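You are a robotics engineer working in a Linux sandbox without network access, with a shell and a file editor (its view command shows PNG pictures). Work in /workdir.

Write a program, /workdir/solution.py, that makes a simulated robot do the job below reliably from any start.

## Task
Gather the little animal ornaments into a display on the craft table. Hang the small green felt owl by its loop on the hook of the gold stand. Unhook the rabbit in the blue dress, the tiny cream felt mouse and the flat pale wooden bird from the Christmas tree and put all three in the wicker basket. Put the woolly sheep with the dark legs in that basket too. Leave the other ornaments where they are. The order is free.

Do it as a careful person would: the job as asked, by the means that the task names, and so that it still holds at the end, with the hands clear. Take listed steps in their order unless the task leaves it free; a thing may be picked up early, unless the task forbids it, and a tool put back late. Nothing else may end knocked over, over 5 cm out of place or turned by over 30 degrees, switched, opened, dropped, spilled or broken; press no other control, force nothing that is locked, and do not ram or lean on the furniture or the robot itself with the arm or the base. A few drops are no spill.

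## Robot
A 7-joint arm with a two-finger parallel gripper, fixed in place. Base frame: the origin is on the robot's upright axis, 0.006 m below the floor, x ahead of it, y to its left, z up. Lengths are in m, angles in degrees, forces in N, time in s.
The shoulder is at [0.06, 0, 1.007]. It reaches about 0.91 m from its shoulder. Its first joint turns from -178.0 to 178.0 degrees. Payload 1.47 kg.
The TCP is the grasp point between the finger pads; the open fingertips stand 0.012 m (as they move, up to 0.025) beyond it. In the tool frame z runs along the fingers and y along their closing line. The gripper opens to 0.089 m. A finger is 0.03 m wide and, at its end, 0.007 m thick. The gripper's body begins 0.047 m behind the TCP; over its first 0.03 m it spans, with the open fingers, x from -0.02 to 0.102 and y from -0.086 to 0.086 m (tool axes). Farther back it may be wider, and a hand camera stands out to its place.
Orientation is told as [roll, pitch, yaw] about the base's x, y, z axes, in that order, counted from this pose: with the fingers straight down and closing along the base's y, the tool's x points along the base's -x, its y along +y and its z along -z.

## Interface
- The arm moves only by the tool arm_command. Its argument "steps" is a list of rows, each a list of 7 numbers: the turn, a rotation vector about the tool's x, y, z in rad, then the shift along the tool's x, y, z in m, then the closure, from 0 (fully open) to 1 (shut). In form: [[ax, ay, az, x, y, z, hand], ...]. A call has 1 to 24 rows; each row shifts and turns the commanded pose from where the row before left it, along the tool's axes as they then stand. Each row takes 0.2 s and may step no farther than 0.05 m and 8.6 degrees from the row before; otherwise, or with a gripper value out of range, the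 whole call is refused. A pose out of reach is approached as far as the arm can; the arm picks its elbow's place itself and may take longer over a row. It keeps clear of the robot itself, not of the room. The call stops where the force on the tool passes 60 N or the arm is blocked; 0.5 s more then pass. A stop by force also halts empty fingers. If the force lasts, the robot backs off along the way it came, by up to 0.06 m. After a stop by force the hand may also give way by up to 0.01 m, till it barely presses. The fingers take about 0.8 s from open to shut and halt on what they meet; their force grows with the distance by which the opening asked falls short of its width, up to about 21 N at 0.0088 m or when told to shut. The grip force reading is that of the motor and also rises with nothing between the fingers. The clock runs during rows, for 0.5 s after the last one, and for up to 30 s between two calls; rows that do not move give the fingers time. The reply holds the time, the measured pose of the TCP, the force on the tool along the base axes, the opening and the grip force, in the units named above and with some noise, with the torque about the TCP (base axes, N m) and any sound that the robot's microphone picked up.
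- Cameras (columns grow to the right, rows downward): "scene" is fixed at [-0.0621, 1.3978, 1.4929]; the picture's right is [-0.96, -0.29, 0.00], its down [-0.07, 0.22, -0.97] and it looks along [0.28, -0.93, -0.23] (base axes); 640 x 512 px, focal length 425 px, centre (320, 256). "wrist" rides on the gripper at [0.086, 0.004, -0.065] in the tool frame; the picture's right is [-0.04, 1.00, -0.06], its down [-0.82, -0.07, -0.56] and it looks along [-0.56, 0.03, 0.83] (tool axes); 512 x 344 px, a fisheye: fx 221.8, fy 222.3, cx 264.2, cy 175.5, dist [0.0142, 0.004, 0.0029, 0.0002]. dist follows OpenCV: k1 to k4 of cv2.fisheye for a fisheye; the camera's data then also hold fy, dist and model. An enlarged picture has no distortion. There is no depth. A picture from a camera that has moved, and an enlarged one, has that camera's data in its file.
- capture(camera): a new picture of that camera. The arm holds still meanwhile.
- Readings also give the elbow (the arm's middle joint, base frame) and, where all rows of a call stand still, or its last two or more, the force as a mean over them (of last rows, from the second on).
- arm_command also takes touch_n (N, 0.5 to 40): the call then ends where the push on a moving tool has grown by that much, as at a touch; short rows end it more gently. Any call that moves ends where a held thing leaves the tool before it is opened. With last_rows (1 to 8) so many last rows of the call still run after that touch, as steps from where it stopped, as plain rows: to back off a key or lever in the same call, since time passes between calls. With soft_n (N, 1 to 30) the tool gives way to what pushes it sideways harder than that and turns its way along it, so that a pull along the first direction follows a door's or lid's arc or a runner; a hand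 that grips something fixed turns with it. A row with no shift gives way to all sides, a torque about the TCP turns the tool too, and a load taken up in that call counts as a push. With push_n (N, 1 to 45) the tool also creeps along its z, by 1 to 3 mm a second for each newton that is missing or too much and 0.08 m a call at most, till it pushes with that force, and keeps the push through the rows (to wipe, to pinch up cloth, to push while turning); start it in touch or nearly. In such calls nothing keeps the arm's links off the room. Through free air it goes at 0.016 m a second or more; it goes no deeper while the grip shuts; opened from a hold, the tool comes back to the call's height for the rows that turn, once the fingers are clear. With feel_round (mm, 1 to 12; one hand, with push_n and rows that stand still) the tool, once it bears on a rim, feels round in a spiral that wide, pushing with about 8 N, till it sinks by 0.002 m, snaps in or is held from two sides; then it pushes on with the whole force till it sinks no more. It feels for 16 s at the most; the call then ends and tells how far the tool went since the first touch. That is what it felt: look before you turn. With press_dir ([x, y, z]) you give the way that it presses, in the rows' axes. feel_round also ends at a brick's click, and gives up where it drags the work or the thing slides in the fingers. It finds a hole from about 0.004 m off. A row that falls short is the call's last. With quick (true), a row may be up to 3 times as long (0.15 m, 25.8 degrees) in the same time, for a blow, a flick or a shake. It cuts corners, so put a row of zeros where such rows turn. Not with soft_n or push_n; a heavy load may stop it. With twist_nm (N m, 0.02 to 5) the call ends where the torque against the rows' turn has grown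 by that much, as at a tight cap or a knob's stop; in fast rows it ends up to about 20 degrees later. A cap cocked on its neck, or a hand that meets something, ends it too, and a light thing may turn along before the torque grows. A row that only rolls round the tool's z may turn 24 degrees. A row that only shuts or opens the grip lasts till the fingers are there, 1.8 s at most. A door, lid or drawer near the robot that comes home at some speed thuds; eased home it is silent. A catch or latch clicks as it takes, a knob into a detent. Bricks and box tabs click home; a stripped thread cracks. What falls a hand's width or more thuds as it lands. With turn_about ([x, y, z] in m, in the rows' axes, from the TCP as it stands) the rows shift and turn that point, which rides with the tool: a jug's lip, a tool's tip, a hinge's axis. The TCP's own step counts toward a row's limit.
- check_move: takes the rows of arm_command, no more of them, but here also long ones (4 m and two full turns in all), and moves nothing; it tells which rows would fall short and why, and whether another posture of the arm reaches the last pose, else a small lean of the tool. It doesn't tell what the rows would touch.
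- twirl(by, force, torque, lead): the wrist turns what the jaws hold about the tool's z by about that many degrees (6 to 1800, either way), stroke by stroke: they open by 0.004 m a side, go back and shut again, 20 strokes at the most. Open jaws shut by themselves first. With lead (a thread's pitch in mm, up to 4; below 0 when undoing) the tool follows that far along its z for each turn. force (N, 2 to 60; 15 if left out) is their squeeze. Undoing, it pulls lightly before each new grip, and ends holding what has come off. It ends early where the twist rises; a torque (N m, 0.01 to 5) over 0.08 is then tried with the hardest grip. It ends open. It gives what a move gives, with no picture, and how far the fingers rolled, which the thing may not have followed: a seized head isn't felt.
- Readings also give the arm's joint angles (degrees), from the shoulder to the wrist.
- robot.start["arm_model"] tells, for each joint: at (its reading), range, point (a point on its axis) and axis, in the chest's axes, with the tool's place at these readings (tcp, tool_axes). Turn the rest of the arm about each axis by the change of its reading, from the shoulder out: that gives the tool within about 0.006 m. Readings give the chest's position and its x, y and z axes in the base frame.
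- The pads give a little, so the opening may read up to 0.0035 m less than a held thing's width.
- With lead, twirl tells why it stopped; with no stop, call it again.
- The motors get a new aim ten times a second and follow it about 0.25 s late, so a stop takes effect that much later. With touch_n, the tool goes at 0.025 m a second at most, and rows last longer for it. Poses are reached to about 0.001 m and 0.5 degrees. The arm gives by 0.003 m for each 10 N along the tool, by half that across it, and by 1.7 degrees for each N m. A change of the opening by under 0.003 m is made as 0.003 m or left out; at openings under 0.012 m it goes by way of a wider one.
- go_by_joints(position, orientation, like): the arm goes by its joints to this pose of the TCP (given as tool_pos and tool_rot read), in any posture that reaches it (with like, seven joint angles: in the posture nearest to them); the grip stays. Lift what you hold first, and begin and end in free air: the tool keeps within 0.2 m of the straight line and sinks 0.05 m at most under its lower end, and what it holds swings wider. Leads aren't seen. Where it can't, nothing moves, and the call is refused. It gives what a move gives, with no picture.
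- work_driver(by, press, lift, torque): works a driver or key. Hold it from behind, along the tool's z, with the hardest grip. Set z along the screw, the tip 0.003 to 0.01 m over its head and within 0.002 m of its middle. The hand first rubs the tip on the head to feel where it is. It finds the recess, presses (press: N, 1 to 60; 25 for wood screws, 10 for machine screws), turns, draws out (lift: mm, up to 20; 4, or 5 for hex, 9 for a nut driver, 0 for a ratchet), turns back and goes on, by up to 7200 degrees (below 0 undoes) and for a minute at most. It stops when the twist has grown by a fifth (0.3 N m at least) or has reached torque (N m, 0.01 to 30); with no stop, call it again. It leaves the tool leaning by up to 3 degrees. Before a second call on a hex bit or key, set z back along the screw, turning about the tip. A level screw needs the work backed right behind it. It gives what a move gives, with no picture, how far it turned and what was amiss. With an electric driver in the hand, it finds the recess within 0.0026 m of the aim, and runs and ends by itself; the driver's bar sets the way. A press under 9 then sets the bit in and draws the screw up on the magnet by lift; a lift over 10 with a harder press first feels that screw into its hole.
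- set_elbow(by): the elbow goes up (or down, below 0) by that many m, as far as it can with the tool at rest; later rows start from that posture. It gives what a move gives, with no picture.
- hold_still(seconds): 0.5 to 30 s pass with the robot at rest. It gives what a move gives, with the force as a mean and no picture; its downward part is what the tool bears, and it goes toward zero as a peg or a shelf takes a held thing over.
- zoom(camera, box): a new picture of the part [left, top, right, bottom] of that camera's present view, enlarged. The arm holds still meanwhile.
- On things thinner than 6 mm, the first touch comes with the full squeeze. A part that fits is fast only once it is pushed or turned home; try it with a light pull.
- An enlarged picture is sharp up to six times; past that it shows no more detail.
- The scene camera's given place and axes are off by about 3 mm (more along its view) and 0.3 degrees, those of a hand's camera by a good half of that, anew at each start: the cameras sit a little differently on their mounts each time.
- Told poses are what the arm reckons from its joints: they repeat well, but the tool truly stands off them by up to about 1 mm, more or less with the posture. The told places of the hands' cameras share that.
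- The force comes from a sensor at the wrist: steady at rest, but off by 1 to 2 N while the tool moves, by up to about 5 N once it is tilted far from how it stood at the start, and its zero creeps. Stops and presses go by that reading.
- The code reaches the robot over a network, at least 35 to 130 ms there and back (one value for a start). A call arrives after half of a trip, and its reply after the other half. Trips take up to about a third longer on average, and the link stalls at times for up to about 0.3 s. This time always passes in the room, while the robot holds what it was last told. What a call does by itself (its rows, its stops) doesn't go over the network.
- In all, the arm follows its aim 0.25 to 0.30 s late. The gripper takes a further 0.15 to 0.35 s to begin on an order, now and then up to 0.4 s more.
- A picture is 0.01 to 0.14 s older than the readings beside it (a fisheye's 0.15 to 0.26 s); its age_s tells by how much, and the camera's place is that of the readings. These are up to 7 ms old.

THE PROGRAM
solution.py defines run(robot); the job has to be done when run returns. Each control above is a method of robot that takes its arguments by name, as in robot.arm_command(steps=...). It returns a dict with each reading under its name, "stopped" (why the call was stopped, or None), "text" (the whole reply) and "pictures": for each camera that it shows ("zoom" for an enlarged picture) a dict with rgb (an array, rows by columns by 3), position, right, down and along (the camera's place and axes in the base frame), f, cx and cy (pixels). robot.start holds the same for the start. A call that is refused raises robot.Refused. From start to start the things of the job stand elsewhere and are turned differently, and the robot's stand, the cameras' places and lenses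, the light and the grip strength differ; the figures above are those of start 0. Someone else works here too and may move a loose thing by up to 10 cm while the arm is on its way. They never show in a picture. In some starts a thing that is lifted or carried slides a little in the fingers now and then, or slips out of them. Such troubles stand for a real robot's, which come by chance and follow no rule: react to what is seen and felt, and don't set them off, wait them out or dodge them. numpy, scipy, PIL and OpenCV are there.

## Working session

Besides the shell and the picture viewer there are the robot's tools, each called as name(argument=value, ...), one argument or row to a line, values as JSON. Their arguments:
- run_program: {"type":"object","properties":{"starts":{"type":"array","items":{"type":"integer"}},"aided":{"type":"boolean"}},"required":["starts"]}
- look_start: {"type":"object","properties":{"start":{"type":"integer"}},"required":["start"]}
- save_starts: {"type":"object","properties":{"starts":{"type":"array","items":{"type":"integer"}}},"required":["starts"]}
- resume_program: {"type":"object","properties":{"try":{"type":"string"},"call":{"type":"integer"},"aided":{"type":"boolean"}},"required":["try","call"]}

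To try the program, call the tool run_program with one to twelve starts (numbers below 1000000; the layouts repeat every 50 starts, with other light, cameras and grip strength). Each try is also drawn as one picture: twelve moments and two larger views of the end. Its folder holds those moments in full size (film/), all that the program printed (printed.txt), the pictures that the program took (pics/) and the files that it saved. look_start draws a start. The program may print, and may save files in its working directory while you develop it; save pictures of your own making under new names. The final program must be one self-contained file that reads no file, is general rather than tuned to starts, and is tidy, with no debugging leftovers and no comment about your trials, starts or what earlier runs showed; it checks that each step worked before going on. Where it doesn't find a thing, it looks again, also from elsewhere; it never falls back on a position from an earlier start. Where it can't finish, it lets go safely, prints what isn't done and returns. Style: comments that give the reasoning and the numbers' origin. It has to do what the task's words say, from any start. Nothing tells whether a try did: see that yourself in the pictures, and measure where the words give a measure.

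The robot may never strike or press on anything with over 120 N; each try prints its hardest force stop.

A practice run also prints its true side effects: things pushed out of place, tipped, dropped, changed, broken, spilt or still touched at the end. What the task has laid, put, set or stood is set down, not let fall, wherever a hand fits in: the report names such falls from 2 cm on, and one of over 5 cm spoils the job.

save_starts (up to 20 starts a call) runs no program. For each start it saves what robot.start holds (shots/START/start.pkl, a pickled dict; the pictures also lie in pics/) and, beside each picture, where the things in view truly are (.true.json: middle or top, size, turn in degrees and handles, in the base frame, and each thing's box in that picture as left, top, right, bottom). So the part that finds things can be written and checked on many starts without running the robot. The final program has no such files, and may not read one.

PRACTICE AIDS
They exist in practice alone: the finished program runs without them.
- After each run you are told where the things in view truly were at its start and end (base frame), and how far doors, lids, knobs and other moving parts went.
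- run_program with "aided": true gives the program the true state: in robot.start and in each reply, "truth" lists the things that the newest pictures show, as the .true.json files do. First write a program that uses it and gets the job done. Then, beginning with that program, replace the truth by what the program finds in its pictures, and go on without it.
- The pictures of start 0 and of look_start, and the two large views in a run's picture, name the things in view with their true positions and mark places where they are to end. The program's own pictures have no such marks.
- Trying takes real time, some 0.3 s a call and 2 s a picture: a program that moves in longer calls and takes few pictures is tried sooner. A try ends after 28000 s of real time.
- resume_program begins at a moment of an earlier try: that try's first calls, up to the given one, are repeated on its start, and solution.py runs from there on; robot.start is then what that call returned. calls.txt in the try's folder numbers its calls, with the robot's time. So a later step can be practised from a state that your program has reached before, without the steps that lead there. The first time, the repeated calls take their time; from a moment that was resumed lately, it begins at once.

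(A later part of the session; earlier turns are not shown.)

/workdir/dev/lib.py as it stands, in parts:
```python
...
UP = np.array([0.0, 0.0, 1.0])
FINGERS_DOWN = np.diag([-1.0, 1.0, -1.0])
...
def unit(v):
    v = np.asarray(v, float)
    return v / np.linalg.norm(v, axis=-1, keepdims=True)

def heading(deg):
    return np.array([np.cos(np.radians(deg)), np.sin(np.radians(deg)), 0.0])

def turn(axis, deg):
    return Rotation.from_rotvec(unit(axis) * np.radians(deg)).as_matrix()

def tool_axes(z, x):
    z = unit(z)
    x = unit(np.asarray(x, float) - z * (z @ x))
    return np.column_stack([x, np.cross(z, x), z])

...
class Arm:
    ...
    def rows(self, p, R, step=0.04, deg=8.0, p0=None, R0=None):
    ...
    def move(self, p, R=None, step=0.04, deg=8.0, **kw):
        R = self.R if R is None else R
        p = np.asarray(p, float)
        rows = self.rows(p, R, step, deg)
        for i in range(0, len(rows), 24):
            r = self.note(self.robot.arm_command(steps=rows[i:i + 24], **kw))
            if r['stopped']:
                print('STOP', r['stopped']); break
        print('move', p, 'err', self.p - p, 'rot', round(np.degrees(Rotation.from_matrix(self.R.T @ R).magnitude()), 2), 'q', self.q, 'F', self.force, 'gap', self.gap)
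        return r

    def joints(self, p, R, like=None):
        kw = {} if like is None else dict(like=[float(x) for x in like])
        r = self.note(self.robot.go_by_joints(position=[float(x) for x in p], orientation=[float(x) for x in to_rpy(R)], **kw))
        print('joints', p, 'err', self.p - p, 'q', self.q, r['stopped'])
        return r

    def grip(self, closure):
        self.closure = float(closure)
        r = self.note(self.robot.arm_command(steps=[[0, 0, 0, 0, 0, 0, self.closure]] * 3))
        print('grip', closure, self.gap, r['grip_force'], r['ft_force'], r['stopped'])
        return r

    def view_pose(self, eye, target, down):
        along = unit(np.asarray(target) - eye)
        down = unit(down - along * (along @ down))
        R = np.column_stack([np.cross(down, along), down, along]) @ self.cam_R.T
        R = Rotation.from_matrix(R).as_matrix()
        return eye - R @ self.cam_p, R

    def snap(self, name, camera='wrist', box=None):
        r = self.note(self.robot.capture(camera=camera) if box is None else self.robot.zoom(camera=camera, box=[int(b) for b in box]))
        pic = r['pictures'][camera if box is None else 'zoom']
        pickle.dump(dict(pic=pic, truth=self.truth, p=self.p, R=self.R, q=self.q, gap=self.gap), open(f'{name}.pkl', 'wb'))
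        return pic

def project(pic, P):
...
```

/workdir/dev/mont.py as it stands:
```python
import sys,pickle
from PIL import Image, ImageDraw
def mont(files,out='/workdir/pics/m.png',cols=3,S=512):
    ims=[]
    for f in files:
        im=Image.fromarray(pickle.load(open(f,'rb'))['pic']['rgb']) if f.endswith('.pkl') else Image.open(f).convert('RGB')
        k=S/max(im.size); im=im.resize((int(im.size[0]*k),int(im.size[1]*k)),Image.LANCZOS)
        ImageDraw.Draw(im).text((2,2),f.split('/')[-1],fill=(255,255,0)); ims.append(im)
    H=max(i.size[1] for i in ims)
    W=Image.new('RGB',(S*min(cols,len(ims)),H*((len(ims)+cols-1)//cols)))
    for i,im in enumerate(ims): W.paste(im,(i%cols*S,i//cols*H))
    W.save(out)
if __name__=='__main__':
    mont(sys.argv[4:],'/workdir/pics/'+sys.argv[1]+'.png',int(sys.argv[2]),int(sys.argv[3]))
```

View /workdir/pics/m.png

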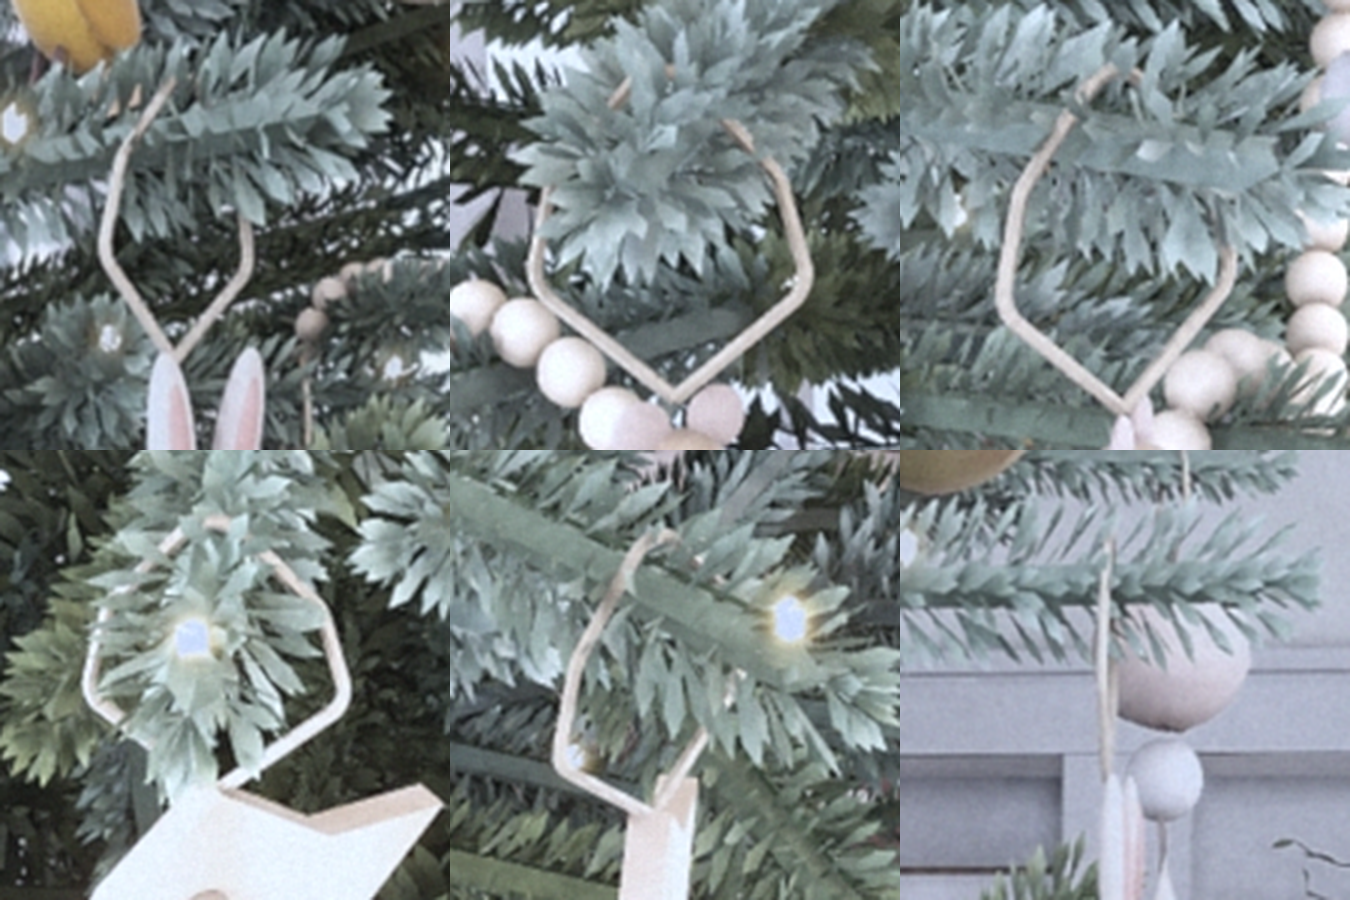

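```bash
cd /workdir/dev && cat > kin.py <<'E'
from lib import *
import json
from scipy.optimize import least_squares
M=pickle.load(open('/workdir/shots/0/start.pkl','rb'))['arm_model']
CH=np.array([0,0,1.007])
def fk(q,pts=False):
    R=np.eye(3);t=np.zeros(3);P=[]
    for i in range(7):
        P.append(R@M['point'][i]+t+CH)
        Ri=turn(M['axis'][i],q[i]-M['at'][i]);p=np.array(M['point'][i])
        t=t+R@(p-Ri@p);R=R@Ri
    out=R@M['tcp']+t+CH,R@np.array(M['tool_axes']).T
    return (*out,np.array(P)) if pts else out
def ik(p,R,like):
    like=np.array(like,float);rg=np.array(M['range'])
    def f(q):
        a,b=fk(q);return np.r_[(a-p)*1000,Rotation.from_matrix(b.T@R).as_rotvec()*300,(q-like)*0.01]
    s=least_squares(f,like,bounds=(rg[:,0],rg[:,1]));return s.x,np.linalg.norm(s.fun[:6])
def truth(s):
    T={}
    for c in ('scene','wrist'):
        for t in json.load(open(f'/workdir/shots/{s}/pics/000_{c}.true.json'))['things']: T[t['name']]=t
    r=T['felt rabbit ornament'];return T,np.array(r['centre']),turn(UP,r['yaw']+90)
if __name__=='__main__':
    np.set_printoptions(precision=2,suppress=True,linewidth=200)
    print(fk([60.5,-40.4,5.2,114.3,-107.1,91.5,68.9])); print(fk([0]*7,True))
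    for s in (0,2,3,8,10,15,19):
        T,O,Q=truth(s);print(s)
        hk=T['display stand hook']
        for n,P,d in (('mouse',O+Q@[.041,.076,-.1],Q@heading(-55)),('rab',O+Q@[0,0,-.04],Q@heading(-45)),('bird',O+Q@[.004,.1,-.218],Q@heading(-95)),('hook',np.array(hk['top'])-.06*UP,heading(hk['yaw']+180))):
            az=np.degrees(np.arctan2(P[1],P[0]-.06))
            for back in (0.15,0):
                q,e=ik(P-back*d,tool_axes(d,UP),[az,-20,0,90,0,20 if n!='hook' else -40,0]);print('  ',n,back,q.round(),round(e,1),end='')
            print()
E
python3 kin.py
```

```text
(array([0.34, 0.1 , 1.54]), array([[-0.25, -0.55,  0.8 ],
       [ 0.23, -0.84, -0.5 ],
       [ 0.94,  0.06,  0.33]]))
(array([-0.04, -0.  ,  1.89]), array([[-1.,  0., -0.],
       [-0., -1., -0.],
       [-0., -0.,  1.]]), array([[ 0.06,  0.  ,  1.01],
       [ 0.06,  0.  ,  1.01],
       [ 0.06,  0.  ,  1.3 ],
       [ 0.11,  0.  ,  1.3 ],
       [ 0.04, -0.  ,  1.64],
       [ 0.04, -0.  ,  1.64],
       [-0.04, -0.  ,  1.74]]))
0
   mouse 0.15 [ -4. -52.  -1. 122.   0.  20.  -1.] 0.0   mouse 0 [ -3. -26.  -1. 107.   1.   8.  -1.] 0.0
   rab 0.15 [ 17. -39. -23.  98.  14.  31. -27.] 0.0   rab 0 [  2. -11. -16.  79.  43.  29. -43.] 0.0
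   bird 0.15 [-48. -75.  37. 130. -10.  36.  44.] 0.0   bird 0 [-68. -59.  43. 127.  -5.  15.  40.] 0.0
   hook 0.15 [ 59.  27.  -0. 138.  -0. -75.   0.] 0.0   hook 0 [ 59.  45.   0. 102.  -0. -57.   0.] 0.0
2
   mouse 0.15 [ -1. -45. -15. 116.   6.  18. -17.] 0.0   mouse 0 [  7. -18. -22.  98.  23.  11. -29.] 0.0
   rab 0.15 [ 26. -32. -44.  84.  21.  37. -39.] 0.0   rab 0 [-42.   6.   5.  58.  60.  44. -52.] 0.0
   bird 0.15 [-62. -67.  33. 135.  -5.  19.  34.] 0.0   bird 0 [-85. -46.  46. 124.   1.   2.  30.] 0.0
   hook 0.15 [ 68.  26.   8. 140.  47. -82. -13.] 0.0   hook 0 [ 62.  38.   0. 114.  37. -67. -17.] 0.0
3
   mouse 0.15 [-43. -46. -15. 118.   6.  17. -16.] 0.0   mouse 0 [-33. -20. -23. 100.  20.   9. -27.] 0.0
   rab 0.15 [-17. -33. -43.  87.  21.  36. -39.] 0.0   rab 0 [-81.   4.   2.  62.  62.  43. -54.] 0.0
   bird 0.15 [-104.  -68.   33.  137.   -4.   18.   35.] 0.0   bird 0 [-127.  -47.   46.  126.    2.    1.   30.] 0.0
   hook 0.15 [-13.  26.  -7. 144. -41. -84.   9.] 0.0   hook 0 [ -7.  39.  -0. 116. -32. -68.  13.] 0.0
8
   mouse 0.15 [-54. -47.   2. 122.  -1.  15.   2.] 0.0   mouse 0 [-55. -20.   3. 104.  -2.   5.   3.] 0.0
   rab 0.15 [-30. -35. -24.  99.  15.  26. -27.] 0.0   rab 0 [-53.  -5.  -9.  76.  46.  27. -43.] 0.0
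   bird 0.15 [-102.  -72.   42.  127.   -9.   34.   48.] 0.0   bird 0 [-124.  -58.   49.  122.   -3.   15.   43.] 0.0
   hook 0.15 [  1.  32.  -1. 131. -15. -74.   5.] 0.0   hook 0 [  3.  50.   2.  94. -13. -55.   6.] 0.0
10
   mouse 0.15 [-18. -41.  20. 113.  -9.  17.  21.] 0.0   mouse 0 [-14. -12.  18.  91. -41.  14.  44.] 0.0
   rab 0.15 [  9. -29.  -7.  98.   6.  21.  -9.] 0.0   rab 0 [  1.  -1.  -1.  72.  15.  19. -14.] 0.0
   bird 0.15 [-61. -69.  53. 105.  -8.  50.  54.] 0.0   bird 0 [  3. -10.  25.  99. -86.  74.  90.] 0.0
   hook 0.15 [ 53.  41.   1. 109. -14. -61.   7.] 0.0   hook 0 [ 53.  68.   7.  57. -18. -35.   8.] 0.0
15
   mouse 0.15 [  2. -40. -18. 117.   6.  13. -18.] 0.0   mouse 0 [  4. -12. -20.  94.  37.   9. -40.] 0.0
   rab 0.15 [ 33. -31. -49.  84.  20.  33. -40.] 0.0   rab 0 [-46.  12.  14.  54.  55.  40. -51.] 0.0
   bird 0.15 [-68. -65.  38. 135.  -2.  14.  36.] 0.0   bird 0 [-45. -23.  21. 112. -84.  25.  93.] 0.0
   hook 0.15 [ 24.  30.  -7. 138. -45. -83.  11.] 0.0   hook 0 [ 30.  42.   0. 110. -36. -67.  16.] 0.0
19
   mouse 0.15 [ -7. -56.  -7. 122.   3.  23.  -8.] 0.0   mouse 0 [ -2. -31. -10. 110.   6.  10. -11.] 0.0
   rab 0.15 [ 12. -42. -28.  96.  15.  36. -31.] 0.0   rab 0 [ -5. -13. -22.  80.  49.  36. -49.] 0.0
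   bird 0.15 [-52. -78.  30. 137.  -8.  32.  37.] 0.0   bird 0 [-71. -58.  36. 133.  -2.  10.  32.] 0.0
   hook 0.15 [ 51.  22.  -2. 149. -11. -82.   2.] 0.0   hook 0 [ 52.  37.   0. 117.  -8. -65.   3.] 0.0
```

```bash
cd /workdir/dev && cat > ex2.py <<'E'

def run(robot):
    a = Arm(robot)
    T = a.truth
    rab = T['felt rabbit ornament']; O = np.array(rab['centre']); Q = turn(UP, rab['yaw'] + 90)
    W = lambda *v: O + Q @ np.array(v)
    SH = np.array([0.06, 0, 0])
    az = lambda P: np.degrees(np.arctan2(P[1], P[0] - 0.06))
    def zoom(name, P, half):
        pic = dict(robot.start['pictures']['wrist']); C = a.R @ a.cam_R
        pic.update(position=a.p + a.R @ a.cam_p, right=C[:, 0], down=C[:, 1], along=C[:, 2])
        u = project(pic, P)
        return a.snap(name, box=[u[0] - half, u[1] - half, u[0] + half, u[1] + half])
    def opening(g): a.grip(1 - g / 0.089)
    owl = np.array(T['felt owl ornament']['centre']); hook = np.array(T['display stand hook']['top']); hy = T['display stand hook']['yaw']
    bk = T['wicker basket']; B = np.array(bk['centre']); table = bk['foot_top_z'][0]
    ex = Q[:, 0]; ey = Q[:, 1]
    def hub(h, pitch, z=1.3, r=0.33):
        return SH + r * heading(h) + z * UP, tool_axes(heading(h) * np.cos(np.radians(pitch)) - UP * np.sin(np.radians(pitch)), UP + heading(h))
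    a.move(SH + 0.27 * heading(35) + 1.25 * UP, turn(UP, 35) @ FINGERS_DOWN)
    a.joints(*hub(35, 30, r=0.36), like=[35, -50, 0, 130, 0, 40, 0])
    a.snap('survey'); a.snap('survey_z', box=[100, 10, 430, 340])
    long = heading(bk['yaw']); long = long * np.sign(long @ (B - SH)); side = np.cross(UP, long)
    def put(name, u, v, tilt, gap):
        P = B + u * long + v * side; P[2] = table
        R = tool_axes(-UP * np.cos(np.radians(tilt)) + long * np.sin(np.radians(tilt)), long)
        a.move(*hub((az(B) + az(O)) / 2, 30, r=0.36))
        a.move(P + 0.25 * UP, R)
        a.snap(name + '_over')
        a.move(P + 0.08 * UP, R)
        a.move(P + 0.02 * UP, R, step=0.005, touch_n=3)
        print('height', a.p[2] - table)
        a.snap(name + '_down')
        opening(gap); print(a.last['text'])
        a.move(P + 0.25 * UP, R)
        a.snap(name + '_put')
        a.move(*hub((az(B) + az(O)) / 2, 30, r=0.36))
    for name, P, d, out, w, pl in (('mouse', W(.041, .076, -.098), -55, 135, 0.02, (-0.06, 0.03, 15)), ('rab', W(0.001, 0.001, -.04), -45, 180, 0.046, (-0.03, -0.025, 5)), ('bird', W(.005, .094, -.218), -95, 137, 0.005, (0.02, 0.03, 25))):
        d = Q @ heading(d); R = tool_axes(d, UP); out = Q @ heading(out)
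        a.move(*hub(az(O) + 15, 0, z=1.45))
        a.closure = 1 - (w + 0.03) / 0.089
        a.move(P - 0.12 * d, R)
        a.snap(name + '_pre'); zoom(name + '_prez', P + 0.03 * UP, 70)
        a.move(P - 0.008 * d, R, step=0.01, touch_n=4)
        a.snap(name + '_at')
        a.grip(1)
        a.move(a.p + 0.012 * UP, R, step=0.005, touch_n=3)
        zoom(name + '_lift', P + 0.03 * UP, 110)
        a.move(a.p + 0.05 * out, R, step=0.005, touch_n=3)
        a.move(a.p - 0.1 * d, R, step=0.02)
        a.snap(name + '_off')
        a.move(*hub(az(O) + 15, 0, z=1.45))
        put(name, *pl, w + 0.015)
    # hook pictures
    hd = heading(hy - 90); n = heading(hy + 180)
    for i, (e, t) in enumerate(((hook - 0.22 * n + 0.10 * UP, hook), (hook - 0.17 * n + 0.15 * hd + 0.12 * UP, hook), (hook - 0.12 * n + 0.22 * UP, hook))):
        a.move(*a.view_pose(e, t - 0.03 * UP, -UP))
        a.snap(f'hook{i}'); zoom(f'hook{i}z', hook - 0.02 * hd, 60); zoom(f'hook{i}w', hook - 0.04 * hd - 0.1 * UP, 130)
    a.move(*hub(az(owl), 60, z=1.2, r=0.4))
    oy = T['felt owl ornament']['yaw']; ax = heading(oy - 90)
    P = owl - 0.018 * ax; P[2] = table
    R = tool_axes(-UP, ax)
    a.closure = 1 - 0.055 / 0.089
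    a.move(P + 0.15 * UP - 0.08 * ex, R); zoom('owl0', owl, 60)
    a.move(P + 0.15 * UP + 0.06 * ex, R); zoom('owl1', owl, 60)
    a.move(P + 0.10 * UP, R); zoom('owl2', owl, 80)
    a.move(P + 0.04 * UP, R)
    a.move(P + 0.01 * UP, R, step=0.005, touch_n=3); print('height', a.p[2] - table)
    a.move(a.p + 0.005 * UP, R)
    a.grip(1)
    a.move(P + 0.25 * UP, R); a.snap('owl_held'); zoom('owl_heldz', a.p + R @ [0.03, 0, 0.01], 110)
    R = tool_axes(n * np.cos(np.radians(15)) - UP * np.sin(np.radians(15)), UP)
    loop = np.array([0.046, 0, 0.01])
    a.move(hook + 0.07 * hd - 0.1 * n - R @ loop + 0.03 * UP, R)
    a.move(hook + 0.07 * hd - R @ loop, R)
    a.snap('pre_hang'); zoom('pre_hangz', a.p + R @ [0.04, 0, 0.01] - 0.02 * hd, 110)
    s = a.snap('pre_hang_s', 'scene'); u = project(s, hook + 0.03 * hd); a.snap('pre_hang_sz', 'scene', [u[0] - 50, u[1] - 40, u[0] + 50, u[1] + 40])
    print(T['felt owl ornament'], a.p, a.R)
E
cat lib.py ex2.py > ../solution.py
```

```text
(no output)
```

run_program(
  starts=[0],
  aided=true,
)

```text
start 0: the program crashed; ended at 72 s after 42 calls; force stops 0; side effects: mouse on the floor; picture: runs/004_start0/film.png
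truly, at the start (base frame, m): felt owl ornament middle [0.328, 0.457, 0.779], turned 53.0 degrees; display stand hook top [0.444, 0.634, 1.068], turned -121.0 degrees; wooden bird ornament middle [0.522, -0.063, 1.397], turned -39.0 degrees; wicker basket middle [0.071, 0.564, 0.814], turned 137.0 degrees; felt rabbit ornament middle [0.587, -0.119, 1.596], turned -39.0 degrees; felt mouse ornament middle [0.556, -0.043, 1.524], turned -39.0 degrees; felt sheep ornament middle [0.272, 0.344, 0.779], turned 58.0 degrees; large lace bow middle [0.443, -0.175, 1.133], turned -39.0 degrees; large ribbon bow middle [0.474, -0.251, 1.245], turned -39.0 degrees; teal paper honeycomb ball middle [0.662, 0.172, 1.309], turned -39.0 degrees; pink paper honeycomb drop middle [0.511, -0.239, 1.07], turned -39.0 degrees; knitted skate ornament middle [0.543, -0.292, 1.331], turned -39.0 degrees
truly, at the end (base frame, m): felt owl ornament middle [0.328, 0.457, 0.779], turned 53.0 degrees; display stand hook top [0.444, 0.634, 1.068], turned -121.0 degrees; wooden bird ornament middle [0.522, -0.063, 1.397], turned -39.0 degrees; wicker basket middle [0.071, 0.564, 0.814], turned 137.0 degrees; felt rabbit ornament middle [0.587, -0.119, 1.596], turned -39.0 degrees; felt sheep ornament middle [0.272, 0.344, 0.779], turned 58.0 degrees; mint bauble middle [0.637, 0.006, 1.591], turned -39.0 degrees; felt bird ornament middle [0.634, -0.1, 1.717], turned -39.0 degrees; small bead garland middle [0.704, -0.129, 1.491]; mottled silver bauble middle [0.685, -0.261, 1.478], turned -39.0 degrees; knitted skate ornament middle [0.543, -0.292, 1.331], turned -39.0 degrees; small gold bauble middle [0.686, -0.158, 1.75], turned -39.0 degrees; large ribbon bow middle [0.474, -0.251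, 1.245], turned -39.0 degrees; felt dove ornament middle [0.639, 0.009, 1.815], turned -39.0 degrees; olive bauble middle [0.836, -0.14, 1.614], turned -39.0 degrees; large bead garland middle [0.666, -0.243, 1.229]
truly, parts that move: green fold-out ornament cover turns from 0 (shut) to 355 (open) degrees: -0 at the start, -0 to -0 on the way, -0 at the end
 0.3585, 1.3159]
tool_rot: [37.1, 50.0, -86.9]
ft_force: [0.9, 0.1, 0.0]
mean force: [0.79, 0.1, 0.02]
ft_torque: [-0.02, 0.06, 0.07]
finger_gap: 0.0352
grip_force: 0.0
joint angles: [-134.9, -35.8, 108.1, 24.2, -102.0, -79.3, 127.4]
elbow: [0.226, 0.0959, 1.235]
joints allow a turn about the tool's z of: [50.0, -300.0]
chest position: [0.0001, -0.0001, 1.0071]
chest axes: [[1.0, 0.0, 0.0], [0.0, 1.0, 0.0], [0.0, 0.0, 1.0]]
heard: thud, thud
move [0.0944 0.5011 1.016 ] err [0.0013 0.0003 0.001 ] rot 0.36 q [ -67.8  -40.2  118.    72.6 -130.   -84.5   96.6] F [-0.2 -0.1  0. ] gap 0.0352
move [0.3434 0.222  1.3   ] err [-0.0017  0.0016  0.0004] rot 0.4 q [ -23.1  -37.2   18.6  102.6 -128.9  -66.1  137.6] F [0.7 0.  0. ] gap 0.0352
move [0.3897 0.0131 1.45  ] err [-0.0016 -0.0001  0.0007] rot 0.18 q [ -28.9  -41.2    0.3   98.9 -131.8  -43.5  141. ] F [ 0.9 -0.1 -0.3] gap 0.0352
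move [ 0.4675 -0.1301  1.556 ] err [-0.0068  0.0135 -0.0113] rot 0.6 q [ -33.9    9.4  -24.9   27.9 -109.5  -71.9  147.8] F [ 0.9  0.  -0.2] gap 0.0756
move [ 0.5789 -0.1184  1.556 ] err [-0.1163  0.0022 -0.0117] rot 0.61 q [ -34.9   10.7  -24.7   25.6 -109.   -72.3  148.9] F [ 1.  -0.1 -0.2] gap 0.0756
grip 1 0.0 15.9 [0.8, 0.0, -0.3] None
move [ 0.4628 -0.1166  1.5562] err [ 0.     0.    -0.012] rot 0.32 q [ -35.1   10.7  -24.7   25.9 -108.4  -72.4  148.4] F [ 0.7  0.  -0.2] gap 0.0
Traceback (most recent call last):
  File "solution.py", line 155, in run
    zoom(name + '_lift', P + 0.03 * UP, 110)
    ~~~~^^^^^^^^^^^^^^^^^^^^^^^^^^^^^^^^^^^^
  File "solution.py", line 120, in zoom
    return a.snap(name, box=[u[0] - half, u[1] - half, u[0] + half, u[1] + half])
           ~~~~~~^^^^^^^^^^^^^^^^^^^^^^^^^^^^^^^^^^^^^^^^^^^^^^^^^^^^^^^^^^^^^^^^
  File "solution.py", line 95, in snap
    r = self.note(self.robot.capture(camera=camera) if box is None else self.robot.zoom(camera=camera, box=[int(b) for b in box]))
                                                                        ~~~~~~~~~~~~~~~^^^^^^^^^^^^^^^^^^^^^^^^^^^^^^^^^^^^^^^^^^
Refused: -16 is not a number from 0 to 344
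```

```bash
cd /workdir/runs/004_start0; head -32 printed.txt | cut -c1-200; python3 ../../dev/mont.py m 3 512 survey.pkl survey_z.pkl mouse_pre.pkl mouse_prez.pkl mouse_at.pkl mouse_lift.pkl
```

```text
move [0.2812 0.1549 1.25  ] err [0.     0.0002 0.0004] rot 0.14 q [  64.   -29.7  -15.7   94.3   -8.4  114.2 -168.3] F [ 0.  -0.3  0. ] gap 0.0888
joints [0.3549 0.2065 1.3   ] err [-0.0006 -0.0001 -0.0005] q [ -31.2  -38.3   19.7  103.6 -125.   -68.4  134.6] None
move [0.3897 0.0131 1.45  ] err [0.0004 0.0008 0.0007] rot 0.49 q [ -31.2  -41.2    1.    99.1 -129.8  -44.2  139.6] F [ 1.  -0.1 -0.4] gap 0.0888
move [ 0.434  -0.0309  1.498 ] err [-0.0009  0.     -0.0004] rot 0.22 q [ -43.2  -28.     7.    79.7 -132.4  -47.3  147.4] F [ 1.  -0.1 -0.4] gap 0.05
move [ 0.5458 -0.0388  1.498 ] err [ 0.0002 -0.0014 -0.0003] rot 0.51 q [ -58.3  -10.9   32.7   63.1 -143.9  -39.2  157.3] F [ 0.9  0.1 -0.2] gap 0.05
grip 1 0.0128 21.1 [0.9, 0.0, -0.3] None
move [ 0.546  -0.0402  1.5096] err [-0.0002  0.0008  0.0007] rot 0.22 q [ -64.6   -6.6   43.7   54.2 -154.   -42.2  164.7] F [ 0.7  0.  -0.4] gap 0.0128
move [ 0.4961 -0.0446  1.5103] err [-0.0003 -0.0007 -0.0004] rot 0.22 q [ -60.4  -17.2   22.3   67.3 -128.9  -47.2  147.5] F [ 1.   0.1 -0.5] gap 0.0128
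move [ 0.396  -0.0383  1.5099] err [0.0003 0.0004 0.0005] rot 0.32 q [ -54.1  -29.6    4.7   78.4 -121.4  -57.3  141.8] F [ 1.   0.  -0.3] gap 0.0128
move [0.3897 0.0131 1.45  ] err [ 0.0005 -0.0004 -0.0005] rot 0.18 q [ -44.8  -42.     3.1  101.8 -115.5  -51.2  130.2] F [ 0.9 -0.1 -0.4] gap 0.0128
move [0.3434 0.222  1.3   ] err [ 0.0399 -0.1797  0.1281] rot 39.87 q [ -52.7  -43.6    6.1  103.5 -109.6  -61.   126.2] F [ 0.9 -0.2 -0.3] gap 0.0128
move [0.0944 0.5011 1.016 ] err [ 0.2882 -0.457   0.4111] rot 138.38 q [ -52.3  -43.7    6.   103.9 -109.4  -61.   125.8] F [ 0.8  0.1 -0.3] gap 0.0128
move [0.0944 0.5011 0.846 ] err [ 0.2881 -0.4558  0.5802] rot 138.37 q [ -52.3  -44.     6.   104.2 -109.4  -60.9  125.8] F [ 1.  -0.1 -0.3] gap 0.0128
move [0.0944 0.5011 0.786 ] err [ 0.4256 -0.143   0.5307] rot 78.35 q [-135.1  -35.8  108.3   24.1 -101.9  -79.3  127.3] F [0.6 0.3 0. ] gap 0.0124
height 0.5507
grip 0.6067415730337078 0.0352 0.0 [0.9, 0.1, 0.0] None
t: 54.1
tool_pos: [0.5201, 0.3585, 1.3159]
tool_rot: [37.1, 50.0, -86.9]
ft_force: [0.9, 0.1, 0.0]
mean force: [0.79, 0.1, 0.02]
ft_torque: [-0.02, 0.06, 0.07]
finger_gap: 0.0352
grip_force: 0.0
joint angles: [-134.9, -35.8, 108.1, 24.2, -102.0, -79.3, 127.4]
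elbow: [0.226, 0.0959, 1.235]
joints allow a turn about the tool's z of: [50.0, -300.0]
chest position: [0.0001, -0.0001, 1.0071]
chest axes: [[1.0, 0.0, 0.0], [0.0, 1.0, 0.0], [0.0, 0.0, 1.0]]
heard: thud, thud
move [0.0944 0.5011 1.016 ] err [0.0013 0.0003 0.001 ] rot 0.36 q [ -67.8  -40.2  118.    72.6 -130.   -84.5   96.6] F [-0.2 -0.1  0. ] gap 0.0352
move [0.3434 0.222  1.3   ] err [-0.0017  0.0016  0.0004] rot 0.4 q [ -23.1  -37.2   18.6  102.6 -128.9  -66.1  137.6] F [0.7 0.  0. ] gap 0.0352
```

View /workdir/pics/m.png

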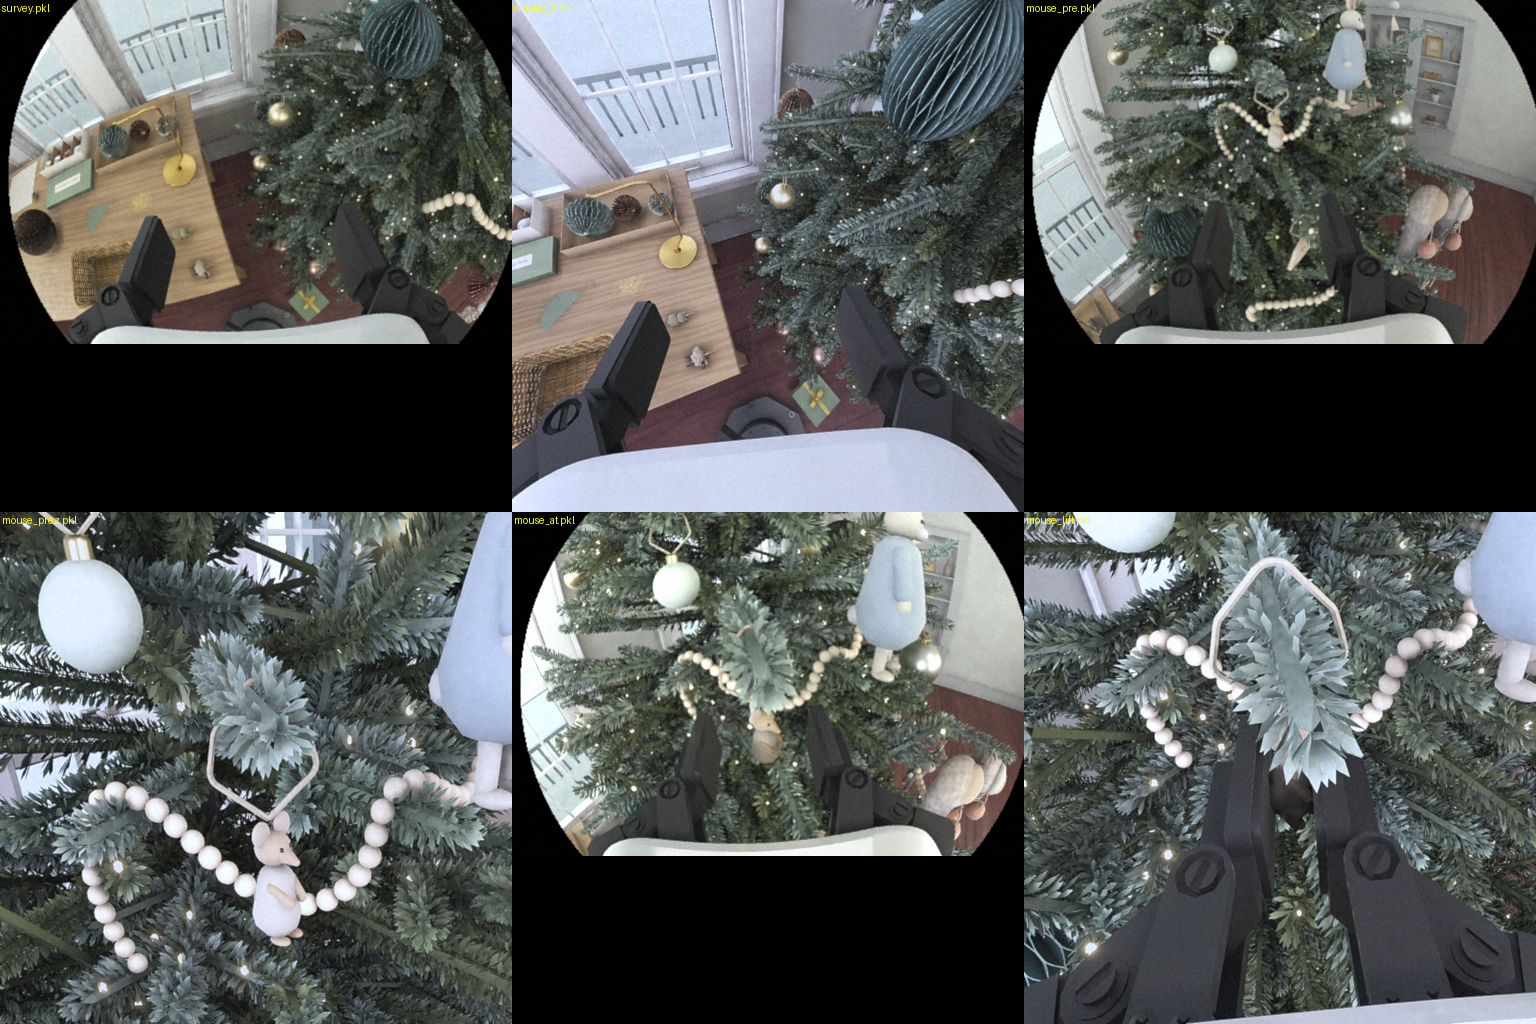

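```bash
cd /workdir/dev && cat > tri2.py <<'E'
from kin import *
def ray(pic,u):
    return unit(pic['along']+pic['right']*(u[0]-pic['cx'])/pic['f']+pic['down']*(u[1]-pic['cy'])/pic['f'])
def tri(obs):
    A=np.zeros((3,3));b=np.zeros(3)
    for pic,u in obs:
        d=ray(pic,u);M=np.eye(3)-np.outer(d,d);A+=M;b+=M@pic['position']
    P=np.linalg.solve(A,b); return P,[float(np.linalg.norm(project(p,P)-u).round(1)) for p,u in obs]
if __name__=='__main__':
    S=lambda s: pickle.load(open(f'/workdir/shots/{s}/start.pkl','rb'))['pictures']['scene']
    print('foot',tri([(S(1),(441,384)),(S(4),(424,992-512)),(S(3),(1745-1280,380)),(S(8),(1128-640,1427-1024))]))
    print('top',tri([(S(1),(465,203)),(S(4),(440,775-512)),(S(3),(1769-1280,187)),(S(8),(1153-640,1238-1024))]))
    print('head',tri([(S(1),(458,155)),(S(4),(430,716-512)),(S(3),(1762-1280,137)),(S(8),(1146-640,1176-1024))]))
    def hub(h, pitch, z=1.3, r=0.33):
        return np.array([.06,0,0]) + r * heading(h) + z * UP, tool_axes(heading(h) * np.cos(np.radians(pitch)) - UP * np.sin(np.radians(pitch)), UP + heading(h))
    q,e=ik(*hub(35,30,r=.36),[35,-50,0,130,0,40,0]);print(q,e,fk(q,True)[2])
E
python3 tri2.py
python3 - <<'E'
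import re
s=open('/workdir/dev/lib.py').read()
s=s.replace("""            if r['stopped']:
                print('STOP', r['stopped']); break
""","""            extra = [l for l in r['text'].split('\\n') if l.split(':')[0] not in ('t', 'tool_pos', 'tool_rot', 'ft_force', 'ft_torque', 'finger_gap', 'grip_force', 'joint angles', 'elbow', 'chest position', 'chest axes', 'mean force', "joints allow a turn about the tool's z of")]
            if extra: print('   EXTRA', extra, [k for k in r])
            if r['stopped']:
                print('STOP', r['stopped']); break
""")
open('/workdir/dev/lib.py','w').write(s)
E
cat > ex3.py <<'E'

def run(robot):
    a = Arm(robot)
    SH = np.array([0.06, 0, 0])
    def hub(h, pitch, z=1.3, r=0.33, roll=0):
        return SH + r * heading(h) + z * UP, tool_axes(heading(h) * np.cos(np.radians(pitch)) - UP * np.sin(np.radians(pitch)), UP + heading(h)) @ turn(UP, roll)
    def chk(p, R):
        r = robot.check_move(steps=a.rows(p, R, 0.1, 20)); print('CHECK', {k: v for k, v in r.items()})
    a.move(*hub(50, 90, 1.2, 0.33, 180))
    chk(*hub(50, 90, 1.2, 0.33, 90)); chk(*hub(50, 90, 1.2, 0.33, -90))
    a.move(*hub(50, 90, 1.2, 0.33, -90))
    a.move(*hub(50, 90, 1.2, 0.33, 0))
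    chk(*hub(35, 30, r=0.36))
    a.move(*hub(50, 50, 1.25, 0.4))
    a.move(*hub(35, 30, r=0.36))
    a.move(*hub(20, 20, 1.45, r=0.36))
    a.move(*hub(0, 0, 1.55, r=0.36))
    a.move(*hub(-20, 0, 1.55, r=0.33))
    a.move(*hub(-20, 0, 1.4, r=0.33))
    a.move(*hub(0, 0, 1.4, r=0.33))
    a.move(*hub(20, 0, 1.4, r=0.33))
    a.move(*hub(50, 0, 1.4, r=0.33))
    a.move(*hub(50, 90, 1.2, 0.33, 0))
    try: a.joints(*hub(50, 90, 1.2, 0.33, 0), like=[50, -20, 0, 90, 0, 110, 0]); print(a.last['text'])
    except robot.Refused as e: print(e)
    try: a.joints(*hub(50, 90, 1.2, 0.33, 0), like=[90, -30, -40, 90, -20, 110, 10])
    except robot.Refused as e: print(e)
    try: a.joints(*hub(35, 30, r=0.36), like=[70, -50, -20, 120, 0, 40, 0])
    except robot.Refused as e: print(e)
E
cat lib.py ex3.py > ../solution.py
```

```text
foot (array([-0.0919,  0.1439,  0.7146]), [5.9, 3.5, 10.1, 17.9])
top (array([-0.0853,  0.1304,  1.3861]), [10.4, 2.9, 16.7, 31.9])
head (array([-0.0467,  0.1148,  1.5374]), [11.9, 2.8, 17.1, 33.8])
[ 35.0061 -55.7634   0.0053 134.6068   0.004   41.1676   0.0017] 0.00023142661080476857 [[ 0.06    0.      1.007 ]
 [ 0.06    0.      1.007 ]
 [-0.1385 -0.139   1.1718]
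 [-0.1142 -0.122   1.2153]
 [ 0.1487  0.0621  1.3576]
 [ 0.1487  0.0621  1.3576]
 [ 0.2486  0.1321  1.3749]]
```

run_program(
  starts=[1],
  aided=true,
)

```text
start 1: the program ran to its end; ended at 37 s after 19 calls; force stops 0; side effects: none; picture: runs/005_start1/film.png
truly, at the start (base frame, m): felt owl ornament middle [0.468, 0.384, 0.77], turned 44.0 degrees; display stand hook top [0.575, 0.567, 1.058], turned -122.0 degrees; wooden bird ornament middle [0.587, -0.159, 1.387], turned -47.0 degrees; wicker basket middle [0.232, 0.564, 0.805], turned -59.0 degrees; felt rabbit ornament middle [0.643, -0.223, 1.586], turned -47.0 degrees; felt mouse ornament middle [0.623, -0.143, 1.514], turned -47.0 degrees; felt sheep ornament middle [0.4, 0.281, 0.769], turned 45.0 degrees; large lace bow middle [0.492, -0.258, 1.123], turned -47.0 degrees; large ribbon bow middle [0.512, -0.338, 1.235], turned -47.0 degrees; pink paper honeycomb drop middle [0.55, -0.332, 1.06], turned -47.0 degrees; teal paper honeycomb ball middle [0.758, 0.054, 1.299], turned -47.0 degrees
truly, at the end (base frame, m): felt owl ornament middle [0.468, 0.384, 0.77], turned 44.0 degrees; display stand hook top [0.575, 0.567, 1.058], turned -122.0 degrees; wooden bird ornament middle [0.587, -0.159, 1.387], turned -47.0 degrees; wicker basket middle [0.232, 0.564, 0.805], turned -59.0 degrees; felt rabbit ornament middle [0.643, -0.223, 1.586], turned -47.0 degrees; felt mouse ornament middle [0.623, -0.143, 1.514], turned -47.0 degrees; felt sheep ornament middle [0.4, 0.281, 0.769], turned 45.0 degrees; teal paper honeycomb ball middle [0.758, 0.054, 1.299], turned -47.0 degrees
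, 'yaw': -47.0, 'tilt': 0, 'foot_top_z': [1.504, 1.669]}, {'name': 'felt mouse ornament', 'centre': [0.623, -0.143, 1.514], 'size': [0.024, 0.025, 0.073], 'yaw': -47.0, 'tilt': 1, 'foot_top_z': [1.478, 1.55]}, {'name': 'felt sheep ornament', 'centre': [0.4, 0.281, 0.769], 'size': [0.051, 0.037, 0.085], 'yaw': 45.0, 'tilt': 84, 'foot_top_z': [0.735, 0.802]}], 'pictures': {}}
move [0.3171 0.3064 1.25  ] err [-0.0005 -0.0005  0.0005] rot 0.25 q [ 71.8 -41.  -12.6 121.  -16.2  59.9  12.6] F [-0.4 -0.2  0.2] gap 0.0888
move [0.3549 0.2065 1.3   ] err [ 0.0009  0.0005 -0.001 ] rot 0.42 q [ 59.2 -57.5 -11.8 133.4 -28.4  45.7  20.8] F [-0.3 -0.2  0.4] gap 0.0888
move [0.3983 0.1231 1.45  ] err [-0.0005  0.0007  0.0004] rot 0.28 q [ 51.4 -48.2 -11.1 109.4 -33.1  51.6  22. ] F [-0.3 -0.3  0.1] gap 0.0888
move [0.42 0.   1.55] err [ 0.0004 -0.0006  0.0002] rot 0.1 q [ 36.7 -46.  -14.3 104.3 -48.5  36.1  30.8] F [-0.4 -0.2  0.5] gap 0.0888
move [ 0.3701 -0.1129  1.55  ] err [ 0.0003  0.001  -0.001 ] rot 0.1 q [ 23.  -51.2 -12.6 105.6 -55.4  43.2  34.8] F [-0.1 -0.5  0. ] gap 0.0888
move [ 0.3701 -0.1129  1.4   ] err [-0.0001 -0.0008  0.0001] rot 0.14 q [ 14.5 -67.7 -16.  136.8 -67.5  29.5  48. ] F [ 0.  -0.7  0.4] gap 0.0888
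move [0.39 0.   1.4 ] err [-0.0004  0.0003  0.0003] rot 0.45 q [ 27.3 -66.1 -14.2 137.7 -60.7  24.6  44.6] F [-0.1 -0.6  0.4] gap 0.0888
move [0.3701 0.1129 1.4   ] err [-0.0003 -0.0005 -0.0003] rot 0.1 q [ 43.  -65.5 -13.3 138.6 -54.3  21.1  39.7] F [-0.1 -0.9  0.4] gap 0.0888
move [0.2721 0.2528 1.4   ] err [-0.      0.      0.0009] rot 0.14 q [ 67.1 -64.4 -11.2 139.6 -44.9  17.   33.5] F [ 0.1 -1.1  0.4] gap 0.0888
move [0.2721 0.2528 1.2   ] err [-0.0004 -0.0005 -0.0009] rot 0.33 q [ 83.2 -25.2 -22.1 100.1  -9.5 103.6  10.7] F [-0.1 -0.1  0. ] gap 0.0888
joints [0.2721 0.2528 1.2   ] err [-0.0004 -0.0006  0.0002] q [ 48.4 -22.5   1.1 100.1   0.4 102.6  -0.6] None
t: 30.3
tool_pos: [0.2717, 0.2522, 1.2002]
tool_rot: [0.1, -0.2, -129.9]
ft_force: [-0.7, -0.1, 0.1]
ft_torque: [0.02, -0.1, 0.0]
finger_gap: 0.0888
grip_force: 0.0
joint angles: [48.4, -22.5, 1.1, 100.1, 0.4, 102.6, -0.6]
elbow: [0.0171, -0.0469, 1.2979]
chest position: [0.0001, -0.0001, 1.0072]
chest axes: [[1.0, 0.0, 0.0], [0.0, 1.0, 0.0], [0.0, 0.0, 1.0]]
joints [0.2721 0.2528 1.2   ] err [-0.0003 -0.0005 -0.0001] q [ 90.  -26.6 -26.1  99.9 -11.8 104.1  13.4] None
joints [0.3549 0.2065 1.3   ] err [ 0.0002 -0.0003  0.0002] q [ -31.5  -38.1   19.8  103.2 -125.   -68.7  134.7] None
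```

```bash
cd /workdir/runs/005_start1; head -7 printed.txt | sed "s/'truth'.*//" | cut -c1-600; cd /workdir/dev; python3 - <<'E'
from tri2 import *
S=lambda s: pickle.load(open(f'/workdir/shots/{s}/start.pkl','rb'))['pictures']['scene']
for s,u in ((1,(441,384)),(2,(1085-640,416)),(4,(424,992-512)),(3,(1745-1280,380)),(8,(1128-640,1427-1024)),(5,(1113-640,880-512)),(6,(1743-1280,935-512)),(7,(455,1452-1024)),(9,(1741-1280,1413-1024))):
    p=S(s);d=ray(p,u);print(s,p['position']+d*(0.745-p['position'][2])/d[2])
E
```

```text
move [0.2721 0.2528 1.2   ] err [0.001  0.0007 0.0002] rot 0.1 q [ 119.6  -36.2  -40.1   98.4  -23.7  109.3 -152.9] F [-0.1 -0.2  0.3] gap 0.0888
CHECK {'stopped': None, 'text': 'would fall short: row 4, 5 (row 4: joint 1, 7 at its end (1 is at the shoulder); short by 0.001 m and 10.0 degrees; another posture of the arm reaches the last pose)', 'would fall short': 'row 4, 5 (row 4: joint 1, 7 at its end (1 is at the shoulder); short by 0.001 m and 10.0 degrees; another posture of the arm reaches the last pose)', 
CHECK {'stopped': None, 'text': 'every row is in reach', 'every row is in reach': '', 
move [0.2721 0.2528 1.2   ] err [-0.0007 -0.0003 -0.0002] rot 0.32 q [ 93.9 -27.5 -28.3  99.9 -13.2 104.5 -74.6] F [-0.5  0.1  0.1] gap 0.0888
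move [0.2721 0.2528 1.2   ] err [ 0.0003 -0.0004  0.0001] rot 0.24 q [ 73.6 -24.  -16.  100.2  -6.7 102.8   7.3] F [-0.4 -0.3  0.2] gap 0.0888
CHECK {'stopped': None, 'text': 'every row is in reach', 'every row is in reach': '', 
move [0.3171 0.3064 1.25  ] err [-0.0005 -0.0005  0.0005] rot 0.25 q [ 71.8 -41.  -12.6 121.  -16.2  59.9  12.6] F [-0.4 -0.2  0.2] gap 0.0888
1 [-0.1012  0.1664  0.745 ]
2 [-0.0955  0.1607  0.745 ]
4 [-0.1067  0.1895  0.745 ]
3 [-0.0945  0.183   0.745 ]
8 [-0.0076  0.1678  0.745 ]
5 [-0.0971  0.1661  0.745 ]
6 [-0.1133  0.1723  0.745 ]
7 [-0.1015  0.1766  0.745 ]
9 [-0.106   0.1043  0.745 ]
```

```bash
cd /workdir/dev && python3 - <<'E'
s=open('ex2.py').read()
s=s.replace("""    a.move(SH + 0.27 * heading(35) + 1.25 * UP, turn(UP, 35) @ FINGERS_DOWN)
    a.joints(*hub(35, 30, r=0.36), like=[35, -50, 0, 130, 0, 40, 0])
    a.snap('survey'); a.snap('survey_z', box=[100, 10, 430, 340])
""","""    p, R = hub(40, 90, 1.22, 0.30)
    for roll in (180, -90, 0): a.move(p, R @ turn(UP, roll))
    a.move(*hub(45, 45, z=1.25, r=0.40))
    a.snap('survey')
""")
s=s.replace("u = project(pic, P)\n","u = np.clip(project(pic, P), half, [512 - half, 344 - half])\n")
open('ex2.py','w').write(s)
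E
cat lib.py ex2.py > ../solution.py
```

```text
(no output)
```

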